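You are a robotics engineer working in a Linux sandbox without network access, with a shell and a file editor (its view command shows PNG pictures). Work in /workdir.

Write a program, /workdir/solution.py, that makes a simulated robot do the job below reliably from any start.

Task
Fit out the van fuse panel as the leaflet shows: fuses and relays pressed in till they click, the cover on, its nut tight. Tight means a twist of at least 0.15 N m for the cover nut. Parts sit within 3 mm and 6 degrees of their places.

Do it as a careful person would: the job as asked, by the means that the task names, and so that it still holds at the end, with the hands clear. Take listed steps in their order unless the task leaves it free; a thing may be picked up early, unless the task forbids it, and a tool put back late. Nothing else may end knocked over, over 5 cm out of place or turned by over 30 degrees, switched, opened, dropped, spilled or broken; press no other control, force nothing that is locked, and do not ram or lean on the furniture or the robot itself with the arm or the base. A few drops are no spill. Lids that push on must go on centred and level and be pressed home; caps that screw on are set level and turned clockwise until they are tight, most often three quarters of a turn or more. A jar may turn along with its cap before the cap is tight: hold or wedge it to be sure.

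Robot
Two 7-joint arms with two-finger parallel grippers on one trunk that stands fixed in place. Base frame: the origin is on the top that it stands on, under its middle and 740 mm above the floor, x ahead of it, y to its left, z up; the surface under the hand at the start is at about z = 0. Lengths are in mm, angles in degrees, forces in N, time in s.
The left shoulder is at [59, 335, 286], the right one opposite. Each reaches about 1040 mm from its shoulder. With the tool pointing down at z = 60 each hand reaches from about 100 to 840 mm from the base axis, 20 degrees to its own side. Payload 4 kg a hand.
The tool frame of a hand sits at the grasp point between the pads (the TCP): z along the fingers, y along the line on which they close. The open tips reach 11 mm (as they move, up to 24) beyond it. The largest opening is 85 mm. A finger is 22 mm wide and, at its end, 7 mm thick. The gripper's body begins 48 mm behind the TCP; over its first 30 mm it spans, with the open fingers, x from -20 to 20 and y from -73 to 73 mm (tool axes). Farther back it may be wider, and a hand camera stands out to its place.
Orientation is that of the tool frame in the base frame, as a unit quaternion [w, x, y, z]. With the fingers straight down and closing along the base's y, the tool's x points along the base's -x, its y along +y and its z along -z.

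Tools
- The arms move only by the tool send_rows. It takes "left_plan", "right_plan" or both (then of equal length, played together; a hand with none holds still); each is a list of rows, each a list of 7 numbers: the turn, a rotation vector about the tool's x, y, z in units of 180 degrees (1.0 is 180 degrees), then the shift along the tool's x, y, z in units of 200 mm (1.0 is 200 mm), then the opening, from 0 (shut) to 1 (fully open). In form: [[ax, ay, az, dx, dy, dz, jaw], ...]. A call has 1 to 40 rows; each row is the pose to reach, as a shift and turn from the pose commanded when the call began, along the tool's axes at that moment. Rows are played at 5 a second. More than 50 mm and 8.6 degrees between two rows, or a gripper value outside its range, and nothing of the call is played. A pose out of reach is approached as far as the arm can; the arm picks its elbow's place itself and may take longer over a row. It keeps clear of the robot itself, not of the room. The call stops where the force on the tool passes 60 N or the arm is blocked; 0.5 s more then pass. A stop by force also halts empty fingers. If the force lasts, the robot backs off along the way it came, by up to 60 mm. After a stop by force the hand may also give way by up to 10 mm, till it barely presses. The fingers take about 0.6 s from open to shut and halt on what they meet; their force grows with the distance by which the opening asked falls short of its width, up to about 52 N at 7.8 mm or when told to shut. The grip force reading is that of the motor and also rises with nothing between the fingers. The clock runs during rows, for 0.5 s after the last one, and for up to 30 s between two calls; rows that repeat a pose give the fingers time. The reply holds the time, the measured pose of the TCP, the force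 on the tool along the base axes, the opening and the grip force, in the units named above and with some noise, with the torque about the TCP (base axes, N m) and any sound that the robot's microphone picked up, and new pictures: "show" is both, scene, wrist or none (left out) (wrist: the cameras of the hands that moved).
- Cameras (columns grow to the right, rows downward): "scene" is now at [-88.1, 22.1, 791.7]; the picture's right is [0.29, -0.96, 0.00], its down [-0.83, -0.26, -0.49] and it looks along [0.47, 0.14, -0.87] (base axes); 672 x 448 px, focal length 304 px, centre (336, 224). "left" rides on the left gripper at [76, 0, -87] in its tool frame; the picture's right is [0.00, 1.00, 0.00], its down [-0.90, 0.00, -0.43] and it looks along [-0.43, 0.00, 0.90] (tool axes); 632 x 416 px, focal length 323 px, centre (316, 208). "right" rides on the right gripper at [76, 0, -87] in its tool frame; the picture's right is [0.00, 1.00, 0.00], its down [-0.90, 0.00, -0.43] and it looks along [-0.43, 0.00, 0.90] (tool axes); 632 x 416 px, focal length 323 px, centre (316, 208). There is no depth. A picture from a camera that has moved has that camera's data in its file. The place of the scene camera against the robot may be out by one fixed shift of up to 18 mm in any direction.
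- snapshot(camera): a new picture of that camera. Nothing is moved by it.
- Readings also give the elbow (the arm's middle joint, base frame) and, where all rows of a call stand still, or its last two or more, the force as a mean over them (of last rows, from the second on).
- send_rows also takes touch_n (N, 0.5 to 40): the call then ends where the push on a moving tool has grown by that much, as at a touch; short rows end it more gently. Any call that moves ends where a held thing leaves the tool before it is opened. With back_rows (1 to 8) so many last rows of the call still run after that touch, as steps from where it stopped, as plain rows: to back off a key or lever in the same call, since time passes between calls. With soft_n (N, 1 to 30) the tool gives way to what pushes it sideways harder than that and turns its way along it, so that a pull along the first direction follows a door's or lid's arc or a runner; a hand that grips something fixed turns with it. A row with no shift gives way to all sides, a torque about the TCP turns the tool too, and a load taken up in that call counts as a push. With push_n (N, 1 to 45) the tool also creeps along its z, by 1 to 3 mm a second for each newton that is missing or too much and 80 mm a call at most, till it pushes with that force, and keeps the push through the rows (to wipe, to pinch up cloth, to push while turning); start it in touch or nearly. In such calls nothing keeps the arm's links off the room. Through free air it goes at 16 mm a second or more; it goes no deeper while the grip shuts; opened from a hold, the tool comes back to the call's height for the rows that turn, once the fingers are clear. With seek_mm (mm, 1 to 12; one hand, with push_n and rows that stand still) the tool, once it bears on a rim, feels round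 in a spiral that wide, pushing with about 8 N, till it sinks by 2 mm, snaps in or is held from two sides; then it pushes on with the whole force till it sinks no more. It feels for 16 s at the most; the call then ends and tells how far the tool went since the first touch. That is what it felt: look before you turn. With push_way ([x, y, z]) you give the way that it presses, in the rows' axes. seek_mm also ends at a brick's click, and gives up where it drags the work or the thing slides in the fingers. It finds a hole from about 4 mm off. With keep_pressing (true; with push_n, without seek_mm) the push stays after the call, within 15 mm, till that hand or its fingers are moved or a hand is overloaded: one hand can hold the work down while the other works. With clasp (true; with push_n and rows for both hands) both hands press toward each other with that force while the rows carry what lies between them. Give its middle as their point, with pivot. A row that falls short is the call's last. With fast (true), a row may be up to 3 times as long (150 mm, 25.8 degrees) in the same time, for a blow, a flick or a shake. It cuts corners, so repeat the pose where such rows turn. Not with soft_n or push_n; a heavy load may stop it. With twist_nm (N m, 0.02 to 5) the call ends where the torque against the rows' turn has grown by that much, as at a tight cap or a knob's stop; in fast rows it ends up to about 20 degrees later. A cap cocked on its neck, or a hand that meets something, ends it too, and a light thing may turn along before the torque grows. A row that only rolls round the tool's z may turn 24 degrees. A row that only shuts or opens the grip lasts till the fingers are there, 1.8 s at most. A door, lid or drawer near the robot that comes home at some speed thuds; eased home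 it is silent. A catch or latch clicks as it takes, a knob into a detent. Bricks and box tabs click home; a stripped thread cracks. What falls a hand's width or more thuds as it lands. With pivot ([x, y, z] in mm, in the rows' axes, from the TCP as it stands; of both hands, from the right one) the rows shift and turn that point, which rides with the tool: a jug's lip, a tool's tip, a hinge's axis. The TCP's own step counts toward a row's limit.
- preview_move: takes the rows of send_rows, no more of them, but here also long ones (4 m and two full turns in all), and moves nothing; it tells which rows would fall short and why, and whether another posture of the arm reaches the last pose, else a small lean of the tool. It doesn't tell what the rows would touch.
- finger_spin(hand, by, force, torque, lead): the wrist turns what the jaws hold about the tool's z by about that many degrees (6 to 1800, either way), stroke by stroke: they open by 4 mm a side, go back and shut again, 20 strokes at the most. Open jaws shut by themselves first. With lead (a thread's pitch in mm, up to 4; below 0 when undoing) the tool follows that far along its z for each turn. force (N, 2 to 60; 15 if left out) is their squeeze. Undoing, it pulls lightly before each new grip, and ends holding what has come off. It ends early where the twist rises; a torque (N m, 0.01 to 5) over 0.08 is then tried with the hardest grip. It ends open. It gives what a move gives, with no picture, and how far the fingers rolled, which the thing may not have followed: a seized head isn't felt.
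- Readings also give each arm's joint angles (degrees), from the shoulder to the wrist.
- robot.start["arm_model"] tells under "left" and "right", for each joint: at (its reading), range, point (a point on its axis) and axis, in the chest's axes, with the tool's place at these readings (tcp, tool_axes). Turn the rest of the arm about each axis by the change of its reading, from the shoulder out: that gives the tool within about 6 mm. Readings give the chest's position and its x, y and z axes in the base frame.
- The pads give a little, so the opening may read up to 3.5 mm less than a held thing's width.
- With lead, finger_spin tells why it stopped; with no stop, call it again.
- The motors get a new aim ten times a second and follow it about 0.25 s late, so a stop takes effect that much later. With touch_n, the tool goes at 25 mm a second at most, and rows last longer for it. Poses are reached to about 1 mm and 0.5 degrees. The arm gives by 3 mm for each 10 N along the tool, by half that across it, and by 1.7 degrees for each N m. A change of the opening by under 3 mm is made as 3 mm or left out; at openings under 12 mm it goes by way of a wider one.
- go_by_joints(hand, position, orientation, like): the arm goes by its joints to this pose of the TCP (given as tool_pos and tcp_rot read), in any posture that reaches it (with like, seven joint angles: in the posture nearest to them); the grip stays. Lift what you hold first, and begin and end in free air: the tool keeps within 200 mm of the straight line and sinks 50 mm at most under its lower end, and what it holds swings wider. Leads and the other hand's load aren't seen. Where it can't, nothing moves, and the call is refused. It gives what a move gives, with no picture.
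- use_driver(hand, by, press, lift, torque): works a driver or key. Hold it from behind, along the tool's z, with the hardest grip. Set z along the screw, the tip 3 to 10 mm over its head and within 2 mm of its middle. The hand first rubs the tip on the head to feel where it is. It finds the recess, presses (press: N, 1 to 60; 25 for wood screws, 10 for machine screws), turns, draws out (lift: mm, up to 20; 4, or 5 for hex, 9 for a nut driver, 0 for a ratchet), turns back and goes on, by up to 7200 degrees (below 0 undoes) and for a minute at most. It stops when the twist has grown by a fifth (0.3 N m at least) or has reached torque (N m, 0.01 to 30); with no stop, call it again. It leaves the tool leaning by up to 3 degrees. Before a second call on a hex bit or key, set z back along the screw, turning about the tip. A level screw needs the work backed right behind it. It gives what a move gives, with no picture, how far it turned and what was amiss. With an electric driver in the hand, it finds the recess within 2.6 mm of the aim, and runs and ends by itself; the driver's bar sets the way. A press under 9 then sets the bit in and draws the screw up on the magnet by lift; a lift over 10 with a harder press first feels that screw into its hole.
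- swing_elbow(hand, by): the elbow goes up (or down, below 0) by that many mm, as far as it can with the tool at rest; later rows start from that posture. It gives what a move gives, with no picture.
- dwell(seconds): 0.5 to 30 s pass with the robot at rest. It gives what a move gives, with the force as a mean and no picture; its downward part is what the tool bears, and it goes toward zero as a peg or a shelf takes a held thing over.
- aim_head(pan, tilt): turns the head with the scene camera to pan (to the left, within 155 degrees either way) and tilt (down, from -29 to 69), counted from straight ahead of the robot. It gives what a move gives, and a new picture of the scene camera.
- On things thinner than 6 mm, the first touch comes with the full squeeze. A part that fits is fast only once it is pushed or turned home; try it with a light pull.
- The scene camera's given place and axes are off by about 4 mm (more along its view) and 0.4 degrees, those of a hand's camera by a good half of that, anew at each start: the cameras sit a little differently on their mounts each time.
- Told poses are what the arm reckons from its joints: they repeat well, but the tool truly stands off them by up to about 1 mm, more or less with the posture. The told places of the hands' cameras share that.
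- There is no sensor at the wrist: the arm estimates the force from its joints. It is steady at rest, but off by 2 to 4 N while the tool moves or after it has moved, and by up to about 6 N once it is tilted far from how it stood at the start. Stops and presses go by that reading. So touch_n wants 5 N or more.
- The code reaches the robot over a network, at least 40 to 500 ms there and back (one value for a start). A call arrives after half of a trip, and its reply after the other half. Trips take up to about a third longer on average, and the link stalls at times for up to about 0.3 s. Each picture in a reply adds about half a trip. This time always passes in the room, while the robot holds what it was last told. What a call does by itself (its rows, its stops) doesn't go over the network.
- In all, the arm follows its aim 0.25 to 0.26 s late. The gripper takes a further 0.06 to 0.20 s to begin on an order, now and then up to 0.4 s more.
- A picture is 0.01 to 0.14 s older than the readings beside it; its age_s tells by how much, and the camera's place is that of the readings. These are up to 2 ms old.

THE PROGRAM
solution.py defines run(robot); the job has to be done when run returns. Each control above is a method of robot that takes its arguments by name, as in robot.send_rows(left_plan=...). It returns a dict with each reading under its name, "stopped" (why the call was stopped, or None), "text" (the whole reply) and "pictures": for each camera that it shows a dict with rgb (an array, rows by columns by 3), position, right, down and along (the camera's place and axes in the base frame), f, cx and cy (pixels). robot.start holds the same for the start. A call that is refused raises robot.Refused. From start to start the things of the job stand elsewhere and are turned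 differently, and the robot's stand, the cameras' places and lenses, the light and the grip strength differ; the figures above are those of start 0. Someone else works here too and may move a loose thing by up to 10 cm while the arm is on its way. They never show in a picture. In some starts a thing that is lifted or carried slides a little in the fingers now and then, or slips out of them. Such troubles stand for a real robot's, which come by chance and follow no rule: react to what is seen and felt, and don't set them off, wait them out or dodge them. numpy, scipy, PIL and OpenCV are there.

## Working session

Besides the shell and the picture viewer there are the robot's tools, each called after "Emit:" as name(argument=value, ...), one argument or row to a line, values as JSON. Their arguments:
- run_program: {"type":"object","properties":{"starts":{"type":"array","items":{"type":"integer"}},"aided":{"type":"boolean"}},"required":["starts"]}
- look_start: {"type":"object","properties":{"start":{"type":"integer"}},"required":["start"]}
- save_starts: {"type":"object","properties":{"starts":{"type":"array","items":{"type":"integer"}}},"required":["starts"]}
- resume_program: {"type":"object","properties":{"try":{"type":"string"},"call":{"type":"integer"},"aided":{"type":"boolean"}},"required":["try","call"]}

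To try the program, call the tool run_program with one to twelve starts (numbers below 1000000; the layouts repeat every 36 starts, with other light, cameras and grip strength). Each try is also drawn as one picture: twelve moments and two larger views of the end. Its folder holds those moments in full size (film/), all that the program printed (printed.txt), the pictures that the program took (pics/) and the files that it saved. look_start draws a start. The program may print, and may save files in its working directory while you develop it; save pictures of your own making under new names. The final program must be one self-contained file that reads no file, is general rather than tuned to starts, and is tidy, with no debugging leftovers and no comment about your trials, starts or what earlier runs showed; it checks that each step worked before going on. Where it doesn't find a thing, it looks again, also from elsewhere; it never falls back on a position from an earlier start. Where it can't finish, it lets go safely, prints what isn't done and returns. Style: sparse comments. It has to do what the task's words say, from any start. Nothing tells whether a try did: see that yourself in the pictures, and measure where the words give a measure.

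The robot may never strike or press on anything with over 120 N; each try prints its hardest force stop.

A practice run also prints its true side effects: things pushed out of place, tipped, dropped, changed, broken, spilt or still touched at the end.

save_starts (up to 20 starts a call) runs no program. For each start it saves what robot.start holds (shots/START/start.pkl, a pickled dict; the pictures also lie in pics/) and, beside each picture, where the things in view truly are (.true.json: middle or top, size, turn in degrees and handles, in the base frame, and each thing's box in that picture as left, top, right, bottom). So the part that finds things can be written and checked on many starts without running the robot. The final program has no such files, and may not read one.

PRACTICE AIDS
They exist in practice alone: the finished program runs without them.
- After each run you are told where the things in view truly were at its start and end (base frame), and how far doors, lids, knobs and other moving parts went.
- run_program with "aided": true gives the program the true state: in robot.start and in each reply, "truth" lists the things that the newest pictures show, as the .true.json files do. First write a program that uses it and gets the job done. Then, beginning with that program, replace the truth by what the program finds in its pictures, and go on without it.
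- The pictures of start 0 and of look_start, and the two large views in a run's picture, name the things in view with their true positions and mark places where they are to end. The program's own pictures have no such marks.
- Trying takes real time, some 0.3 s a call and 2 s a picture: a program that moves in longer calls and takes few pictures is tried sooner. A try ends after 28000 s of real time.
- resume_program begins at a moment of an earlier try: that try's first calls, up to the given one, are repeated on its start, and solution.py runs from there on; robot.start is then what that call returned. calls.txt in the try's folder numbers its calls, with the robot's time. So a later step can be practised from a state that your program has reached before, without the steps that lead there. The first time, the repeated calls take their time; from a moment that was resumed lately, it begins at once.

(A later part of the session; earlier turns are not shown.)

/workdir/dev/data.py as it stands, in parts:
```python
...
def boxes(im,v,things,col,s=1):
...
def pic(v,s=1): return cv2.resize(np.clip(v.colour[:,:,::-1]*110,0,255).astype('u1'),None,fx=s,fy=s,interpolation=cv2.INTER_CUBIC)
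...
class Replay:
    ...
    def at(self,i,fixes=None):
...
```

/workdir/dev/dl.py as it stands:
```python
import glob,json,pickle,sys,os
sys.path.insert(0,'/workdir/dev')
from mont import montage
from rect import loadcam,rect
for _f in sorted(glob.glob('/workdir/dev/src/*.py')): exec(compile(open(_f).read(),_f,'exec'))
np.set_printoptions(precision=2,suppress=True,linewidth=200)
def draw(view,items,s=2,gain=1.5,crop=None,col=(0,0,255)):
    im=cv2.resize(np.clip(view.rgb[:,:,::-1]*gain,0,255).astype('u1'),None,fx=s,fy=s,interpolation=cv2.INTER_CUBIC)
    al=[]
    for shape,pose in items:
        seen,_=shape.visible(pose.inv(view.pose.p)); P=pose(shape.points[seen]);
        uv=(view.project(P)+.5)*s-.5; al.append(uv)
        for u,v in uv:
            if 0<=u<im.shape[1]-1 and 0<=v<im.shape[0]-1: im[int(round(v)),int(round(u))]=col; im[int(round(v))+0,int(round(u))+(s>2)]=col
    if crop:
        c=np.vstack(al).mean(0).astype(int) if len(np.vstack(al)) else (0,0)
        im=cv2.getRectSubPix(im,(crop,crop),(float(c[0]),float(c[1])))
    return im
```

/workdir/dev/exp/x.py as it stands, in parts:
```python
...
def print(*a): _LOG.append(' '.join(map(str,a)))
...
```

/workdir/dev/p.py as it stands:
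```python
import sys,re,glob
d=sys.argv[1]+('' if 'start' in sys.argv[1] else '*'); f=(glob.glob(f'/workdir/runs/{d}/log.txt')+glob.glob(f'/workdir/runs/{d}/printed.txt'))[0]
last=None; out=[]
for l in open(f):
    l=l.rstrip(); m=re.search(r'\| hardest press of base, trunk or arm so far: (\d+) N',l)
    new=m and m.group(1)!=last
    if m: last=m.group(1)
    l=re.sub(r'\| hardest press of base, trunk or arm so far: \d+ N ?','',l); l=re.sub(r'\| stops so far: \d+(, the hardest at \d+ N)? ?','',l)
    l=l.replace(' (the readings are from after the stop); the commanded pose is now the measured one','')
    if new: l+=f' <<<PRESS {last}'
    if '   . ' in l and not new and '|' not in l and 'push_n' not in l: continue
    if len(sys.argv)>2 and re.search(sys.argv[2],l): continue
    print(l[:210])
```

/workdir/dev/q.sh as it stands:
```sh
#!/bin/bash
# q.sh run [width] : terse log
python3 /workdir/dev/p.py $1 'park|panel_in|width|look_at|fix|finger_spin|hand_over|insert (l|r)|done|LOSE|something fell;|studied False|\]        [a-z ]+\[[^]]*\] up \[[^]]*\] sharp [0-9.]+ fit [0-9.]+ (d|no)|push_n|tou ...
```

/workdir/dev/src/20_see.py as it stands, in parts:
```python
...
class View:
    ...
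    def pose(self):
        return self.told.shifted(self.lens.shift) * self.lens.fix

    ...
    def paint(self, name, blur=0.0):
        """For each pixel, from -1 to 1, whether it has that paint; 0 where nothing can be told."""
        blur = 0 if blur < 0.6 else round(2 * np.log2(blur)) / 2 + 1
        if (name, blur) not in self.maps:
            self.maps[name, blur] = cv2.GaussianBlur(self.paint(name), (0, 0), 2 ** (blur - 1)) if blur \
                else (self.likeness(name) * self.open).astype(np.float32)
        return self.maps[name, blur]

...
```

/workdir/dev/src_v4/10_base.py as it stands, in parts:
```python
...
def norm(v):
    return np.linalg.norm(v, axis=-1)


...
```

```bash
cd /workdir/dev; ./q.sh 036_start32 150 | head -170
```

```text
[7 18s] === FIT yellow fuse -72
[9 32s] grasp yellow fuse left cost 402 tilt 0 open 43 fit 0.96 up [1. 0. 0.] [554.83 19.36 4.45] d [-0.54 -0.26 0. ] yaw 0.5
[13 44s] PUT_DOWN left
[23 86s] grasp yellow fuse left cost 155 tilt 60 open 43 fit 0.91 up [1. 0. 0.] [620.67 219.53 4.45] d [0.17 0.35 0. ] yaw -0.1
[27 98s] REFUSED go_by_joints was refused: it found no way there; nothing moved {'position': array([389.2, 55.8, 140.1]), 'like': array([ 29.2, 44.8, 
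[39 130s] === FIT green fuse -48
[41 142s] grasp green fuse left cost 181 tilt 45 open 43 fit 0.93 up [1. 0. 0.] [502.18 226.06 4.45] d [-1.31 -0.43 0. ] yaw 0.8
[55 183s] PRESS
[61 195s] === FIT yellow fuse -24
[64 200s] grasp yellow fuse left cost 423 tilt 30 open 43 fit 0.89 up [1. 0. 0.] [854.39 -6.89 4.45] d [0.79 0.1 0. ] yaw 0.8
the yellow fuse wasn't where the fingers went
[73 219s] grasp yellow fuse left cost 424 tilt 30 open 43 fit 0.87 up [1. 0. 0.] [781.92 -59.81 4.45] d [1.21 1.97 0. ] yaw 1.6
[77 230s] PUT_DOWN left
[89 275s] grasp yellow fuse left cost 154 tilt 60 open 43 fit 0.97 up [1. 0. 0.] [579.29 198.61 4.45] d [-0.89 -0.89 0. ] yaw -0.0
[103 319s] PRESS
[109 331s] === FIT orange fuse 24
[113 342s] grasp orange fuse left cost 111 tilt 60 open 43 fit 0.97 up [1. 0. 0.] [750.31 168.26 4.45] d [ 0.24 -0.01 0. ] yaw 0.1
[130 381s] === FIT red fuse 48
[132 386s] grasp red fuse left cost 412 tilt 15 open 48 fit 0.92 up [1. 0. 0.] [716.88 -44.2 4.45] d [-0.29 -0.23 0. ] yaw -0.2
[136 397s] PUT_DOWN left
[146 433s] grasp red fuse left cost 111 tilt 60 open 43 fit 0.90 up [1. 0. 0.] [640.2 220.1 4.45] d [0.64 0.37 0. ] yaw -0.1
[156 456s] gauge left SLID [-0.64 0. -0.48] [-0. -4. -0.] w 28.8 | true shift [-2.17 0.56 2.95] down [ 0.5 -0. 0.87]
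[166 488s] PRESS
[172 500s] === FIT blue fuse 72
[174 506s] grasp blue fuse left cost 421 tilt 30 open 43 fit 0.83 up [1. 0. 0.] [837.18 58.3 4.45] d [0.1 0.12 0. ] yaw 0.7
[178 517s] PUT_DOWN left
[189 561s] grasp blue fuse left cost 111 tilt 60 open 43 fit 0.96 up [1. 0. 0.] [640.73 260.6 4.45] d [-0.09 0.1 0. ] yaw 0.0
[207 602s] PRESS
[213 614s] === FIT relay -112
[215 630s] grasp relay left cost 103 tilt 60 open 42 fit 0.98 up [1. 0. 0.] [ 253.08 -141.42 14. ] d [-0.68 -0.17 0. ] yaw 0.2
the relay wasn't where the fingers went
the left arm took another posture
[224 673s] grasp relay left cost 105 tilt 60 open 42 fit 1.00 up [1. 0. 0.] [ 252.78 -141.18 14. ] d [-0.98 0.07 0. ] yaw 0.1
the relay wasn't where the fingers went
[231 696s] grasp relay left cost 107 tilt 60 open 42 fit 0.99 up [1. 0. 0.] [ 252.82 -141.7 14. ] d [-0.95 -0.45 0. ] yaw 0.2
the relay wasn't where the fingers went
[240 732s] grasp relay left cost 102 tilt 60 open 42 fit 0.98 up [1. 0. 0.] [ 252.7 -141.3 14. ] d [-1.06 -0.05 0. ] yaw 0.0
the relay wasn't where the fingers went
[247 754s] grasp relay left cost 125 tilt 60 open 42 fit 1.00 up [1. 0. 0.] [ 253.14 -141.3 14. ] d [-0.62 -0.05 0. ] yaw 0.6
the relay wasn't where the fingers went
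[255 779s] grasp relay left cost 128 tilt 60 open 42 fit 1.00 up [1. 0. 0.] [ 252.92 -141.45 14. ] d [-0.84 -0.2 0. ] yaw 0.2
the relay wasn't where the fingers went
[264 813s] grasp relay left cost 127 tilt 60 open 42 fit 0.96 up [1. 0. 0.] [ 252.97 -141. 14. ] d [-0.8 0.25 0. ] yaw 0.1
the relay wasn't where the fingers went
[271 840s] grasp relay left cost 149 tilt 60 open 42 fit 1.00 up [1. 0. 0.] [ 252.1 -141.12 14. ] d [-1.66 0.13 0. ] yaw 0.0
the relay wasn't where the fingers went
[278 863s] grasp relay left cost 151 tilt 60 open 42 fit 1.00 up [1. 0. 0.] [ 253.1 -141.36 14. ] d [-0.66 -0.11 0. ] yaw 0.1
the relay wasn't where the fingers went
[286 886s] grasp relay left cost 171 tilt 60 open 42 fit 0.98 up [1. 0. 0.] [ 252.64 -141.63 14. ] d [-1.13 -0.38 0. ] yaw -0.1
the relay wasn't where the fingers went
[293 915s] grasp relay left cost 137 tilt 60 open 42 fit 1.00 up [1. 0. 0.] [ 252.99 -140.72 14. ] d [-0.77 0.53 0. ] yaw 0.5
the relay wasn't where the fingers went
[302 952s] grasp relay left cost 134 tilt 60 open 42 fit 1.00 up [1. 0. 0.] [ 253.31 -140.72 14. ] d [-0.46 0.53 0. ] yaw 0.5
[308 974s] REFUSED go_by_joints was refused: it found no way there; nothing moved {'position': array([686.6, 314.7, 737.4]), 'like': array([ -71.5, 26
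[308 974s] REFUSED go_by_joints was refused: it found no way there; nothing moved {'position': array([602.8, 154.2, 852.6]), 'like': array([ -83.3, 11
[323 1005s] === FIT relay 112
[325 1010s] STUDY relay [173.26 256.57 14. ]
[327 1022s] relay [173.35 257.15 14. ] up [1. 0. 0.] fit 0.96 studied True d [-0.88 0.4 0. ] yaw 0.5
[329 1031s] grasp relay left cost 432 tilt 45 open 42 fit 0.96 up [1. 0. 0.] [173.35 257.15 14. ] d [-0.88 0.4 0. ] yaw 0.5
[333 1043s] PUT_DOWN left
[343 1095s] grasp relay left cost 135 tilt 60 open 42 fit 1.00 up [1. 0. 0.] [500.99 240.88 14. ] d [-0.26 0.65 0. ] yaw -0.2
[360 1139s] PRESS
[366 1152s] === FIT cover 0
[368 1155s] STUDY cover [550.67 -73.15 0. ]
[372 1161s] STUDY cover [ 473.37 -112.34 0. ]
[374 1163s] cover [ 473.78 -112.4 0. ] up [0. 0. 1.] fit 0.88 studied True d [-0.22 -0.4 0. ] yaw 0.2
[376 1166s] grasp cover left cost 1 tilt 0 open 70 fit 0.88 up [0. 0. 1.] [ 473.78 -112.4 0. ] d [-0.22 -0.4 0. ] yaw 0.2
the cover didn't go home
[389 1201s] PUT_DOWN left
[398 1214s] grasp cover left cost 7 tilt 0 open 70 fit 0.78 up [0. 0. 1.] [299.47 -99.84 0. ] d [-0.53 0.16 0. ] yaw 0.0
[410 1240s] === FIT nut 0
[412 1243s] grasp nut left cost 2 tilt 0 open 39 fit 0.86 up [0. 0. 1.] [413.1 186.72 7. ] d [ 0.1 -0.28 0. ] yaw -9.3
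[425 1270s] tighten
The panel is fitted out.
```

```bash
cd /workdir/dev; python3 p.py 036_start32 | awk '/FIT relay -112/{f=1} f' | head -70; python3 p.py 036_start32 | awk '/FIT cover/{f=1} f' | head -40
```

```text
[213 614s] === FIT relay -112
[215 630s] grasp relay left cost 103 tilt 60 open 42 sharp 1.53 fit 0.98 up [1. 0. 0.] [ 253.08 -141.42   14.  ] d [-0.68 -0.17  0.  ] yaw 0.2
[217 641s]    . send_rows left {'touch_n': 10} p [ 276.7 -128.8   38.5] F [ 0.  -0.4  0.7] w 41.6 | stopped in row 11 (left hand): touch
the relay wasn't where the fingers went; trying again
the left arm took another posture; trying again
[224 673s] grasp relay left cost 105 tilt 60 open 42 sharp 1.53 fit 1.00 up [1. 0. 0.] [ 252.78 -141.18   14.  ] d [-0.98  0.07  0.  ] yaw 0.1
[226 683s]    . send_rows left {'touch_n': 10} p [ 279.4 -126.3   39.1] F [1.1 0.2 1.5] w 41.6 | stopped in row 10 (left hand): touch
the relay wasn't where the fingers went; trying again
[231 696s] grasp relay left cost 107 tilt 60 open 42 sharp 1.53 fit 0.99 up [1. 0. 0.] [ 252.82 -141.7    14.  ] d [-0.95 -0.45  0.  ] yaw 0.2
[233 707s]    . send_rows left {'touch_n': 10} p [ 274.6 -131.9   37.9] F [-0.3  0.7  0.1] w 41.6 | stopped in row 11 (left hand): touch
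the relay wasn't where the fingers went; trying again
[234 709s] park left
[235 714s] park right
[240 732s] grasp relay left cost 102 tilt 60 open 42 sharp 1.53 fit 0.98 up [1. 0. 0.] [ 252.7 -141.3   14. ] d [-1.06 -0.05  0.  ] yaw 0.0
[242 743s]    . send_rows left {'touch_n': 10} p [ 276.6 -128.4   38.4] F [-0.2 -0.4  3.5] w 41.6 | stopped in row 10 (left hand): touch
the relay wasn't where the fingers went; trying again
[247 754s] grasp relay left cost 125 tilt 60 open 42 sharp 1.53 fit 1.00 up [1. 0. 0.] [ 253.14 -141.3    14.  ] d [-0.62 -0.05  0.  ] yaw 0.6
[249 765s]    . send_rows left {'touch_n': 10} p [ 275.1 -130.    38. ] F [ 0.6  0.1 -0.4] w 41.6 | stopped in row 11 (left hand): touch
the relay wasn't where the fingers went; trying again
[255 779s] grasp relay left cost 128 tilt 60 open 42 sharp 1.53 fit 1.00 up [1. 0. 0.] [ 252.92 -141.45   14.  ] d [-0.84 -0.2   0.  ] yaw 0.2
the relay wasn't where the fingers went; trying again
[264 813s] grasp relay left cost 127 tilt 60 open 42 sharp 1.53 fit 0.96 up [1. 0. 0.] [ 252.97 -141.     14.  ] d [-0.8   0.25  0.  ] yaw 0.1
the relay wasn't where the fingers went; trying again
[267 826s] park left
[269 831s] park right
[271 840s] grasp relay left cost 149 tilt 60 open 42 sharp 1.53 fit 1.00 up [1. 0. 0.] [ 252.1  -141.12   14.  ] d [-1.66  0.13  0.  ] yaw 0.0
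the relay wasn't where the fingers went; trying again
[278 863s] grasp relay left cost 151 tilt 60 open 42 sharp 1.54 fit 1.00 up [1. 0. 0.] [ 253.1  -141.36   14.  ] d [-0.66 -0.11  0.  ] yaw 0.1
the relay wasn't where the fingers went; trying again
[286 886s] grasp relay left cost 171 tilt 60 open 42 sharp 1.53 fit 0.98 up [1. 0. 0.] [ 252.64 -141.63   14.  ] d [-1.13 -0.38  0.  ] yaw -0.1
the relay wasn't where the fingers went; trying again
[293 915s] grasp relay left cost 137 tilt 60 open 42 sharp 1.54 fit 1.00 up [1. 0. 0.] [ 252.99 -140.72   14.  ] d [-0.77  0.53  0.  ] yaw 0.5
the relay wasn't where the fingers went; trying again
[296 928s] park left
[297 933s] park right
[302 952s] grasp relay left cost 134 tilt 60 open 42 sharp 1.53 fit 1.00 up [1. 0. 0.] [ 253.31 -140.72   14.  ] d [-0.46  0.53  0.  ] yaw 0.5
[306 967s]    width 28.0
[306 967s] insert left
[308 974s] REFUSED go_by_joints was refused: it found no way there; nothing moved {'position': array([686.6, 314.7, 737.4]), 'like': array([ -71.5,   26.5, -100.1,   81. ,   70.5,   16.7,  -50.7])} [array([ -95
[308 974s] REFUSED go_by_joints was refused: it found no way there; nothing moved {'position': array([602.8, 154.2, 852.6]), 'like': array([ -83.3,   11.7, -108.1,   80.1,   78.8,   -4.3,  -46.7])} [array([ -95
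[314 985s] panel_in [-0.2  -0.62  0.  ] -0.12
[317 992s]    . send_rows left {'touch_n': 7} p [432.5  55.6  70.2] F [-2.2  0.5 -0.7] w 28.0 | stopped in row 8 (left hand): touch
[318 995s]    . send_rows left {'push_n': 21} p [433.   55.   66.7] F [-0.1  3.3 20.8] w 28.0 |
[319 997s]    . send_rows left {'push_n': 33} p [433.1  54.8  62.1] F [-3.3  3.3 33.1] w 28.0 | heard: snap
[320 999s]    . send_rows left {'push_n': 3} p [432.8  54.9  62.4] F [ 1.2 -2.1  3.5] w 28.0 |
[323 1005s]    done
[323 1005s] === FIT relay 112
[325 1010s] STUDY relay [173.26 256.57  14.  ]
[325 1010s] look_at [173.26 256.57   6.  ]
[327 1022s]        relay [173.35 257.15  14.  ] up [1. 0. 0.] sharp 1.74 fit 0.96 studied True d [-0.88  0.4   0.  ] yaw 0.5
[329 1031s] grasp relay left cost 432 tilt 45 open 42 sharp 1.74 fit 0.96 up [1. 0. 0.] [173.35 257.15  14.  ] d [-0.88  0.4   0.  ] yaw 0.5
[333 1043s]    width 28.0
[333 1043s] PUT_DOWN left
[343 1095s] grasp relay left cost 135 tilt 60 open 42 sharp 1.48 fit 1.00 up [1. 0. 0.] [500.99 240.88  14.  ] d [-0.26  0.65  0.  ] yaw -0.2
[347 1107s]    width 28.0
[347 1107s] insert left
[351 1114s] panel_in [-1.18 -1.06  0.  ] -0.08
[354 1122s]    . send_rows left {'touch_n': 7} p [213.8  55.4  69.6] F [-0.5 -0.4  0. ] w 28.0 | stopped in row 10 (left hand): touch
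[355 1124s]    . send_rows left {'push_n': 33} p [215.9  54.8  64.3] F [ 3.5  3.7 32. ] w 28.0 |
[356 1129s]    . send_rows left {'push_n': 38} p [215.9  54.9  63.9] F [ 1.5  1.2 38. ] w 28.0 |
[357 1133s]    . send_rows left {'push_n': 38} p [215.7  55.   63.7] F [-0.8  2.  37.8] w 28.0 |
[358 1135s]    . send_rows left {'push_n': 3} p [215.2  54.6  64. ] F [ 2.9 -0.4  2.6] w 28.0 |
[360 1139s] PRESS
[362 1144s]    . send_rows left {'touch_n': 8} p [190.9  56.4  85.3] F [-0.1 -0.8  1.6] w 0.0 | stopped in row 9 (left hand): touch
[363 1146s]    . send_rows left {'push_n': 45} p [189.   55.4  81.1] F [-4.5  5.7 44.1] w 0.0 | heard: snap
[364 1148s]    . send_rows left {'push_n': 3} p [190.7  55.6  81.7] F [0.  1.  3.9] w 0.0 |
[366 1152s]    done
[366 1152s] === FIT cover 0
[368 1155s] STUDY cover [550.67 -73.15   0.  ]
[368 1155s] look_at [550.67 -73.15   6.  ]
[366 1152s] === FIT cover 0
[368 1155s] STUDY cover [550.67 -73.15   0.  ]
[368 1155s] look_at [550.67 -73.15   6.  ]
[370 1158s]        cover [ 473.37 -112.34    0.  ] up [0. 0. 1.] sharp 0.37 fit 0.82 studied False d [-0.63 -0.34  0.  ] yaw 0.4
[372 1161s] STUDY cover [ 473.37 -112.34    0.  ]
[372 1161s] look_at [ 473.37 -112.34    6.  ]
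[374 1163s]        cover [ 473.78 -112.4     0.  ] up [0. 0. 1.] sharp 0.45 fit 0.88 studied True d [-0.22 -0.4   0.  ] yaw 0.2
[376 1166s] grasp cover left cost 1 tilt 0 open 70 sharp 0.45 fit 0.88 up [0. 0. 1.] [ 473.78 -112.4     0.  ] d [-0.22 -0.4   0.  ] yaw 0.2
[380 1176s]    width 56.4
[380 1176s] insert left
[382 1179s] gauge left w 56.4 | true shift [-0.36  0.25  4.1 ] down [ 0.01 -0.    1.  ]
[382 1179s] panel_in [0. 0. 0.] 0.0
[385 1188s]    . send_rows left {'touch_n': 7} p [300.1  55.4  67.7] F [-3.2  0.  -1.8] w 56.4 | stopped in row 15 (left hand): touch
[386 1191s]    . send_rows left {'push_n': 8} p [300.4  54.9  67.5] F [-2.   0.6  7.2] w 56.4 |
[387 1195s]    . send_rows left {'push_n': 11} p [300.3  54.8  67. ] F [-0.8  0.8 10.4] w 56.4 |
[388 1197s]    . send_rows left {'push_n': 3} p [299.4  55.   66.8] F [0.5 0.9 2.6] w 56.4 |
the cover didn't go home; trying again
[389 1201s] PUT_DOWN left
[394 1209s]    . send_rows left {'touch_n': 8} p [ 300.3 -100.1   47. ] F [-1.  -1.1 -2.5] w 56.4 | stopped in row 9 (left hand): touch
[398 1214s] grasp cover left cost 7 tilt 0 open 70 sharp 1.11 fit 0.78 up [0. 0. 1.] [299.47 -99.84   0.  ] d [-0.53  0.16  0.  ] yaw 0.0
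[402 1223s]    width 56.4
[402 1223s] insert left
[404 1225s] panel_in [0. 0. 0.] 0.0
[410 1240s]    done
[410 1240s] === FIT nut 0
[412 1243s] grasp nut left cost 2 tilt 0 open 39 sharp 1.61 fit 0.86 up [0. 0. 1.] [413.1  186.72   7.  ] d [ 0.1  -0.28  0.  ] yaw -9.3
[416 1254s]    width 24.4
[416 1254s] insert left
[418 1256s] panel_in [-0.01  0.71  0.  ] -0.02
[422 1265s]    . send_rows left {'touch_n': 6} p [300.7  55.2  91.2] F [ 0.1 -1.4  1.1] w 24.0 | stopped in row 3 (left hand): touch
[425 1270s]    done
[425 1270s] tighten
[427 1275s] panel_in [-0.49 -0.45  0.  ] -0.08
[431 1290s]    . finger_spin left {} p [300.   55.1  95.7] F [ 0.1 -0.3 -1.8] w 36.0 | fingers rolled: 150.0 | strokes: 2
[433 1304s]    . finger_spin left {} p [300.   55.2  95.2] F [-1.  -0.1 -1.4] w 36.0 | fingers rolled: 150.0 | strokes: 2
[435 1319s]    . finger_spin left {} p [300.1  55.   95.4] F [-1.2  1.   0.2] w 36.0 | fingers rolled: 150.0 | strokes: 2
[437 1334s]    . finger_spin left {} p [300.2  54.9  94.5] F [-0.2 -1.  -1.3] w 36.0 | fingers rolled: 150.0 | strokes: 2
[439 1349s]    . finger_spin left {} p [300.2  55.   94. ] F [-0.3 -0.4 -0.3] w 36.0 | fingers rolled: 150.0 | strokes: 2
[441 1364s]    . finger_spin left {} p [300.2  54.9  94. ] F [-1.2 -1.4  0.5] w 36.0 | fingers rolled: 150.0 | strokes: 2
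[443 1379s]    . finger_spin left {} p [300.1  55.3  93.1] F [-1.1 -1.2 -0.9] w 36.0 | fingers rolled: 150.0 | strokes: 2
```

```bash
cd /workdir/dev; sed -n 213,310p /workdir/runs/036_start32/calls.txt | cut -c1-200 | head -30; ./q.sh 036_start19 150
```

```text
213 614.3 s send_rows
214 629.9 s go_by_joints
215 630.1 s snapshot
216 638.4 s send_rows
217 641.2 s send_rows
218 643.3 s send_rows
219 651.6 s go_by_joints
220 655.8 s go_by_joints
221 660.3 s go_by_joints
222 669.9 s go_by_joints
223 673.1 s go_by_joints
224 673.3 s snapshot
225 680.7 s send_rows
226 683.4 s send_rows
227 685.5 s send_rows
228 692.2 s go_by_joints
229 695.1 s go_by_joints
230 696.1 s go_by_joints
231 696.3 s snapshot
232 704.0 s send_rows
233 707.1 s send_rows
234 709.4 s send_rows
235 713.5 s go_by_joints
236 722.5 s go_by_joints
237 725.6 s go_by_joints
238 728.8 s go_by_joints
239 731.9 s go_by_joints
240 732.1 s snapshot
241 739.8 s send_rows
242 742.6 s send_rows
[17 40s] === FIT yellow fuse -72
[19 54s] grasp yellow fuse right cost 28 tilt 0 open 48 fit 0.97 up [1. 0. 0.] [354.04 83.93 4.45] d [0.93 0.56 0. ] yaw -0.2
[48 111s] === FIT green fuse -48
[52 122s] grasp green fuse right cost 30 tilt 0 open 48 fit 0.92 up [1. 0. 0.] [344.51 220.57 4.45] d [ 0.65 -0.36 0. ] yaw 1.4
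[77 171s] === FIT yellow fuse -24
[81 183s] STUDY yellow fuse [141.42 -55.86 4.45]
[87 196s] yellow fuse [140.96 -55.09 4.45] up [ 1. 0. -0.] fit 0.94 studied True d [-0.07 0.08 0. ] yaw -0.6
[89 198s] grasp yellow fuse right cost 51 tilt 15 open 43 fit 0.94 up [ 1. 0. -0.] [140.96 -55.09 4.45] d [-0.07 0.08 0. ] yaw -0.6
the yellow fuse wasn't where the fingers went
[101 228s] grasp yellow fuse left cost 56 tilt 15 open 48 fit 0.98 up [1. 0. 0.] [ 66.19 -101.93 4.45] d [ 0.26 -0.07 0. ] yaw 0.7
[116 256s] REFUSED go_by_joints was refused: it found no way there; nothing moved {'position': array([ 239.7, -172.3, 147.1]), 'like': array([ -19.6, 
[128 278s] === FIT orange fuse 24
[130 285s] grasp orange fuse right cost 37 tilt 15 open 48 fit 0.95 up [1. 0. 0.] [141.46 23.44 4.45] d [0.44 0.05 0. ] yaw 0.5
[157 344s] === FIT red fuse 48
[162 357s] grasp red fuse right cost 31 tilt 0 open 48 fit 0.84 up [1. 0. 0.] [355.83 -33.46 4.45] d [-0.49 -0.25 0. ] yaw -1.0
[187 416s] === FIT blue fuse 72
[192 431s] grasp blue fuse right cost 50 tilt 15 open 48 fit 0.92 up [1. 0. 0.] [36.49 73.48 4.45] d [-0.35 -0.06 0. ] yaw -0.1
[226 500s] === FIT relay -112
[230 508s] grasp relay right cost 36 tilt 15 open 42 fit 0.96 up [1. 0. 0.] [ 303.46 -513.43 14. ] d [-0.2 -0.76 0. ] yaw 0.1
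[257 568s] === FIT relay 112
[259 572s] grasp relay right cost 36 tilt 15 open 42 fit 0.97 up [1. 0. 0.] [ 254.64 -577.91 14. ] d [-0.04 0.18 0. ] yaw 0.2
[287 630s] === FIT cover 0
[291 640s] grasp cover left cost 1 tilt 0 open 70 fit 0.67 up [0. 0. 1.] [ 382.43 -260.28 0. ] d [-0.57 -0.28 0. ] yaw 0.2
[304 666s] === FIT nut 0
[306 670s] STUDY nut [391.51 168.61 7. ]
[308 673s] nut [391.22 168.9 7. ] up [0. 0. 1.] fit 0.84 studied True d [-0.78 -0.1 0. ] yaw 49.8
[310 676s] grasp nut left cost 0 tilt 0 open 38 fit 0.84 up [0. 0. 1.] [391.22 168.9 7. ] d [-0.78 -0.1 0. ] yaw 49.8
[323 703s] tighten
The panel is fitted out.
```

```bash
cd /workdir/dev; awk '/FIT relay -112/{f=1} f' /workdir/runs/036_start32/log.txt | head -75 | cut -c1-260; cat > t5.py <<'E'
from data import *
R=Replay('036_start32')
ims=[]
for n in (215,255,302):
    i=[k for k,r in enumerate(R.rec) if r['n']==n][0]
    v=R.at(i); im=pic(v); boxes(im,v,R.D.things,(0,0,255)); ims.append(im)
    print([ (t.name,t.pose.p.round()) for t in R.D.things if not t.fitted])
cv2.imwrite('/workdir/view/a.png',np.vstack([np.hstack(ims[:2]),np.hstack([ims[2],ims[2]*0])]))
E
export OMP_NUM_THREADS=1 OPENBLAS_NUM_THREADS=1; python3 t5.py
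```

```text
[213 614s] === FIT relay -112
[215 630s] grasp relay left cost 103 tilt 60 open 42 sharp 1.53 fit 0.98 up [1. 0. 0.] [ 253.08 -141.42   14.  ] d [-0.68 -0.17  0.  ] yaw 0.2
[217 641s]    . send_rows left {'touch_n': 10} p [ 276.7 -128.8   38.5] F [ 0.  -0.4  0.7] w 41.6 | stopped in row 11 (left hand): touch
the relay wasn't where the fingers went; trying again
the left arm took another posture; trying again
[224 673s] grasp relay left cost 105 tilt 60 open 42 sharp 1.53 fit 1.00 up [1. 0. 0.] [ 252.78 -141.18   14.  ] d [-0.98  0.07  0.  ] yaw 0.1
[226 683s]    . send_rows left {'touch_n': 10} p [ 279.4 -126.3   39.1] F [1.1 0.2 1.5] w 41.6 | stopped in row 10 (left hand): touch
the relay wasn't where the fingers went; trying again
[231 696s] grasp relay left cost 107 tilt 60 open 42 sharp 1.53 fit 0.99 up [1. 0. 0.] [ 252.82 -141.7    14.  ] d [-0.95 -0.45  0.  ] yaw 0.2
[233 707s]    . send_rows left {'touch_n': 10} p [ 274.6 -131.9   37.9] F [-0.3  0.7  0.1] w 41.6 | stopped in row 11 (left hand): touch
the relay wasn't where the fingers went; trying again
[234 709s] park left
[235 714s] park right
[240 732s] grasp relay left cost 102 tilt 60 open 42 sharp 1.53 fit 0.98 up [1. 0. 0.] [ 252.7 -141.3   14. ] d [-1.06 -0.05  0.  ] yaw 0.0
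[242 743s]    . send_rows left {'touch_n': 10} p [ 276.6 -128.4   38.4] F [-0.2 -0.4  3.5] w 41.6 | stopped in row 10 (left hand): touch
the relay wasn't where the fingers went; trying again
[247 754s] grasp relay left cost 125 tilt 60 open 42 sharp 1.53 fit 1.00 up [1. 0. 0.] [ 253.14 -141.3    14.  ] d [-0.62 -0.05  0.  ] yaw 0.6
[249 765s]    . send_rows left {'touch_n': 10} p [ 275.1 -130.    38. ] F [ 0.6  0.1 -0.4] w 41.6 | stopped in row 11 (left hand): touch
the relay wasn't where the fingers went; trying again
[255 779s] grasp relay left cost 128 tilt 60 open 42 sharp 1.53 fit 1.00 up [1. 0. 0.] [ 252.92 -141.45   14.  ] d [-0.84 -0.2   0.  ] yaw 0.2
the relay wasn't where the fingers went; trying again
[264 813s] grasp relay left cost 127 tilt 60 open 42 sharp 1.53 fit 0.96 up [1. 0. 0.] [ 252.97 -141.     14.  ] d [-0.8   0.25  0.  ] yaw 0.1
the relay wasn't where the fingers went; trying again
[267 826s] park left
[269 831s] park right
[271 840s] grasp relay left cost 149 tilt 60 open 42 sharp 1.53 fit 1.00 up [1. 0. 0.] [ 252.1  -141.12   14.  ] d [-1.66  0.13  0.  ] yaw 0.0
the relay wasn't where the fingers went; trying again
[278 863s] grasp relay left cost 151 tilt 60 open 42 sharp 1.54 fit 1.00 up [1. 0. 0.] [ 253.1  -141.36   14.  ] d [-0.66 -0.11  0.  ] yaw 0.1
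the relay wasn't where the fingers went; trying again
[286 886s] grasp relay left cost 171 tilt 60 open 42 sharp 1.53 fit 0.98 up [1. 0. 0.] [ 252.64 -141.63   14.  ] d [-1.13 -0.38  0.  ] yaw -0.1
the relay wasn't where the fingers went; trying again
[293 915s] grasp relay left cost 137 tilt 60 open 42 sharp 1.54 fit 1.00 up [1. 0. 0.] [ 252.99 -140.72   14.  ] d [-0.77  0.53  0.  ] yaw 0.5
the relay wasn't where the fingers went; trying again
[296 928s] park left
[297 933s] park right
[302 952s] grasp relay left cost 134 tilt 60 open 42 sharp 1.53 fit 1.00 up [1. 0. 0.] [ 253.31 -140.72   14.  ] d [-0.46  0.53  0.  ] yaw 0.5
[306 967s]    width 28.0
[306 967s] insert left
[308 974s] REFUSED go_by_joints was refused: it found no way there; nothing moved {'position': array([686.6, 314.7, 737.4]), 'like': array([ -71.5,   26.5, -100.1,   81. ,   70.5,   16.7,  -50.7])} [array([ -95.1,   -3.1, -116.1,   79.1,   87.1,  -25.2,  -42.6
[308 974s] REFUSED go_by_joints was refused: it found no way there; nothing moved {'position': array([602.8, 154.2, 852.6]), 'like': array([ -83.3,   11.7, -108.1,   80.1,   78.8,   -4.3,  -46.7])} [array([ -95.1,   -3.1, -116.1,   79.1,   87.1,  -25.2,  -42.6
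[314 985s] panel_in [-0.2  -0.62  0.  ] -0.12
[317 992s]    . send_rows left {'touch_n': 7} p [432.5  55.6  70.2] F [-2.2  0.5 -0.7] w 28.0 | stopped in row 8 (left hand): touch
[318 995s]    . send_rows left {'push_n': 21} p [433.   55.   66.7] F [-0.1  3.3 20.8] w 28.0 | 
[319 997s]    . send_rows left {'push_n': 33} p [433.1  54.8  62.1] F [-3.3  3.3 33.1] w 28.0 | heard: snap
[320 999s]    . send_rows left {'push_n': 3} p [432.8  54.9  62.4] F [ 1.2 -2.1  3.5] w 28.0 | 
[323 1005s]    done
[323 1005s] === FIT relay 112
[325 1010s] STUDY relay [173.26 256.57  14.  ]
[325 1010s] look_at [173.26 256.57   6.  ]
[327 1022s]        relay [173.35 257.15  14.  ] up [1. 0. 0.] sharp 1.74 fit 0.96 studied True d [-0.88  0.4   0.  ] yaw 0.5
[329 1031s] grasp relay left cost 432 tilt 45 open 42 sharp 1.74 fit 0.96 up [1. 0. 0.] [173.35 257.15  14.  ] d [-0.88  0.4   0.  ] yaw 0.5
[333 1043s]    width 28.0
[333 1043s] PUT_DOWN left
[343 1095s] grasp relay left cost 135 tilt 60 open 42 sharp 1.48 fit 1.00 up [1. 0. 0.] [500.99 240.88  14.  ] d [-0.26  0.65  0.  ] yaw -0.2
[347 1107s]    width 28.0
[347 1107s] insert left
[351 1114s] panel_in [-1.18 -1.06  0.  ] -0.08
[354 1122s]    . send_rows left {'touch_n': 7} p [213.8  55.4  69.6] F [-0.5 -0.4  0. ] w 28.0 | stopped in row 10 (left hand): touch
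[355 1124s]    . send_rows left {'push_n': 33} p [215.9  54.8  64.3] F [ 3.5  3.7 32. ] w 28.0 | 
[356 1129s]    . send_rows left {'push_n': 38} p [215.9  54.9  63.9] F [ 1.5  1.2 38. ] w 28.0 | 
[357 1133s]    . send_rows left {'push_n': 38} p [215.7  55.   63.7] F [-0.8  2.  37.8] w 28.0 | 
[358 1135s]    . send_rows left {'push_n': 3} p [215.2  54.6  64. ] F [ 2.9 -0.4  2.6] w 28.0 | 
[360 1139s] PRESS
[362 1144s]    . send_rows left {'touch_n': 8} p [190.9  56.4  85.3] F [-0.1 -0.8  1.6] w 0.0 | stopped in row 9 (left hand): touch
[363 1146s]    . send_rows left {'push_n': 45} p [189.   55.4  81.1] F [-4.5  5.7 44.1] w 0.0 | heard: snap
[364 1148s]    . send_rows left {'push_n': 3} p [190.7  55.6  81.7] F [0.  1.  3.9] w 0.0 | 
[366 1152s]    done
[366 1152s] === FIT cover 0
[368 1155s] STUDY cover [550.67 -73.15   0.  ]
[368 1155s] look_at [550.67 -73.15   6.  ]
[370 1158s]        cover [ 473.37 -112.34    0.  ] up [0. 0. 1.] sharp 0.37 fit 0.82 studied False d [-0.63 -0.34  0.  ] yaw 0.4
[372 1161s] STUDY cover [ 473.37 -112.34    0.  ]
[372 1161s] look_at [ 473.37 -112.34    6.  ]
[374 1163s]        cover [ 473.78 -112.4     0.  ] up [0. 0. 1.] sharp 0.45 fit 0.88 studied True d [-0.22 -0.4   0.  ] yaw 0.2
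[376 1166s] grasp cover left cost 1 tilt 0 open 70 sharp 0.45 fit 0.88 up [0. 0. 1.] [ 473.78 -112.4     0.  ] d [-0.22 -0.4   0.  ] yaw 0.2
[('panel', array([299.,  55.,   0.])), ('leaflet', array([ 411., -314.,    0.])), ('fuse holder', array([651.,  90.,   0.])), ('relay holder', array([39., 89.,  0.])), ('cover', array([551., -73.,   0.])), ('nut', array([410., 185.,   7.])), ('relay', array([ 254., -142.,   14.])), ('relay', array([173., 257.,  14.]))]
[('panel', array([299.,  55.,   0.])), ('leaflet', array([ 411., -314.,    0.])), ('fuse holder', array([651.,  90.,   0.])), ('relay holder', array([39., 89.,  0.])), ('cover', array([551., -73.,   0.])), ('relay', array([ 253., -141.,   14.])), ('nut', array([410., 185.,   7.])), ('relay', array([173., 257.,  14.]))]
[('panel', array([299.,  55.,   0.])), ('leaflet', array([ 411., -314.,    0.])), ('fuse holder', array([651.,  90.,   0.])), ('relay holder', array([39., 89.,  0.])), ('cover', array([551., -73.,   0.])), ('relay', array([ 253., -141.,   14.])), ('nut', array([410., 185.,   7.])), ('relay', array([173., 257.,  14.]))]
```

View /workdir/view/a.png

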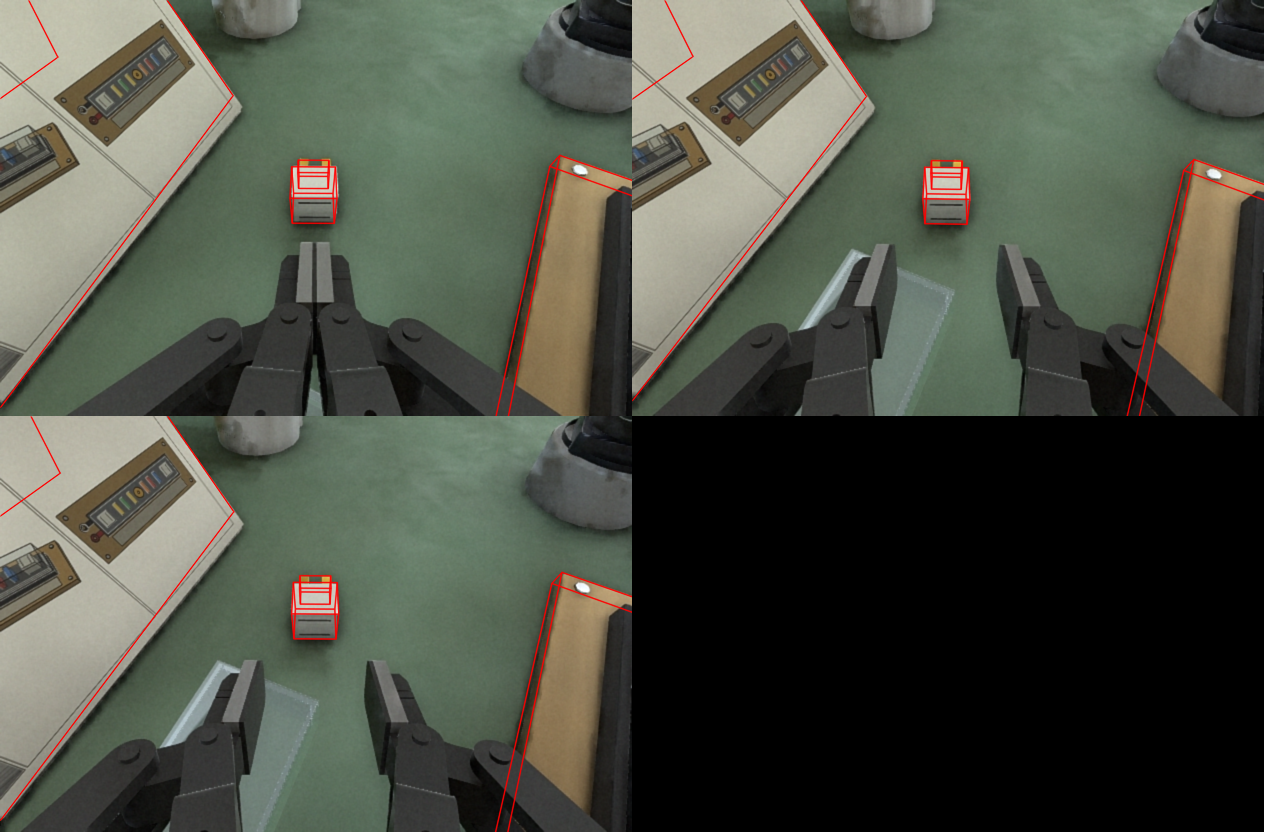

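```bash
cd /workdir/dev; cat > t6.py <<'E'
from data import *
R=Replay(sys.argv[1]); last={}
for r in R.rec:
    for t in r['truth']:
        if t['name'] in sys.argv[2:]:
            c=np.array(t['centre'])
            if t['name'] not in last or norm(c-last[t['name']])>1: print(r['n'],r['stack'][:5],t['name'],c,t.get('turn'),[x['pose'][0].round() for x in r['things'] if x['name']=='cover'])
            last[t['name']]=c
E
export OMP_NUM_THREADS=1 OPENBLAS_NUM_THREADS=1; python3 t6.py 036_start32 'fuse cover'; ls /workdir/runs/036_start32 | head -20
```

```text
0 ['survey', 'survey', 'run', 'run', '<module>'] fuse cover [493. -84.  18.] None []
224 ['look', 'pick', 'fit', 'fit', 'run'] fuse cover [485. -90.  18.] None [array([551., -73.,   0.])]
231 ['look', 'pick', 'fit', 'fit', 'run'] fuse cover [477. -95.  18.] None [array([551., -73.,   0.])]
240 ['look', 'pick', 'fit', 'fit', 'run'] fuse cover [ 467. -102.   18.] None [array([551., -73.,   0.])]
247 ['look', 'pick', 'fit', 'fit', 'run'] fuse cover [ 463. -104.   18.] None [array([551., -73.,   0.])]
255 ['look', 'pick', 'fit', 'fit', 'run'] fuse cover [ 456. -109.   18.] None [array([551., -73.,   0.])]
264 ['look', 'pick', 'fit', 'fit', 'run'] fuse cover [ 455. -111.   18.] None [array([551., -73.,   0.])]
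314 ['look', 'gauge', 'gauge', 'insert', 'insert'] fuse cover [ 474. -112.   18.] None [array([551., -73.,   0.])]
382 ['look', 'gauge', 'gauge', 'insert', 'insert'] fuse cover [299.  55. 140.] None [array([299.,  55., 126.])]
392 ['look', 'put_down', 'put_down', 'fit', 'fit'] fuse cover [ 300. -100.   91.] None [array([ 300., -100.,   81.])]
398 ['look', 'pick', 'fit', 'fit', 'run'] fuse cover [ 300. -100.   18.] None [array([ 300., -100.,    9.])]
404 ['look', 'gauge', 'gauge', 'insert', 'insert'] fuse cover [300.  55. 145.] None [array([299.,  56., 126.])]
412 ['look', 'pick', 'fit', 'fit', 'run'] fuse cover [300.  55.  44.] None [array([299.,  55.,  26.])]
calls.txt
film
film.png
log.txt
pics
printed.txt
records.pkl
solution.py
```

```bash
cd /workdir/dev; cat > t2.py <<'E'
from data import *
R=Replay(sys.argv[1])
ims=[]
sv=[i for i,r in enumerate(R.rec) if 'survey' in r['stack']]
print(len(sv))
for i in sv[:12]:
    v=R.at(i); im=np.clip(v.rgb[:,:,::-1]*1.4,0,255).astype('u1').copy()
    m=v.paint('table',1)>0.3
    im[m]=im[m]*0.5+np.array([0,0,120])
    print(i,v.lens.table,v.arm and v.arm.name, v.pose.p.round())
    ims.append(cv2.resize(im,(400,266)))
while len(ims)%4: ims.append(ims[0]*0)
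cv2.imwrite('/workdir/view/a.png',np.vstack([np.hstack(ims[k:k+4]) for k in range(0,len(ims),4)]))
E
export OMP_NUM_THREADS=1 OPENBLAS_NUM_THREADS=1; python3 t2.py 036_start3
```

```text
10
0 [67. 86. 78.] None [-87.  -6. 790.]
1 [52. 69. 62.] left [287. 100. 437.]
2 [68. 88. 79.] right [ 346. -182.  413.]
3 [56. 75. 69.] left [278. -45. 286.]
4 [50. 68. 63.] left [115. -83. 240.]
5 [55. 74. 67.] left [ 244. -149.  218.]
6 [65. 84. 76.] right [279. -44. 286.]
7 [65. 85. 77.] right [241.  62. 218.]
8 [73. 93. 85.] right [184. 136. 160.]
9 [68. 87. 79.] None [-87.  -6. 790.]
```

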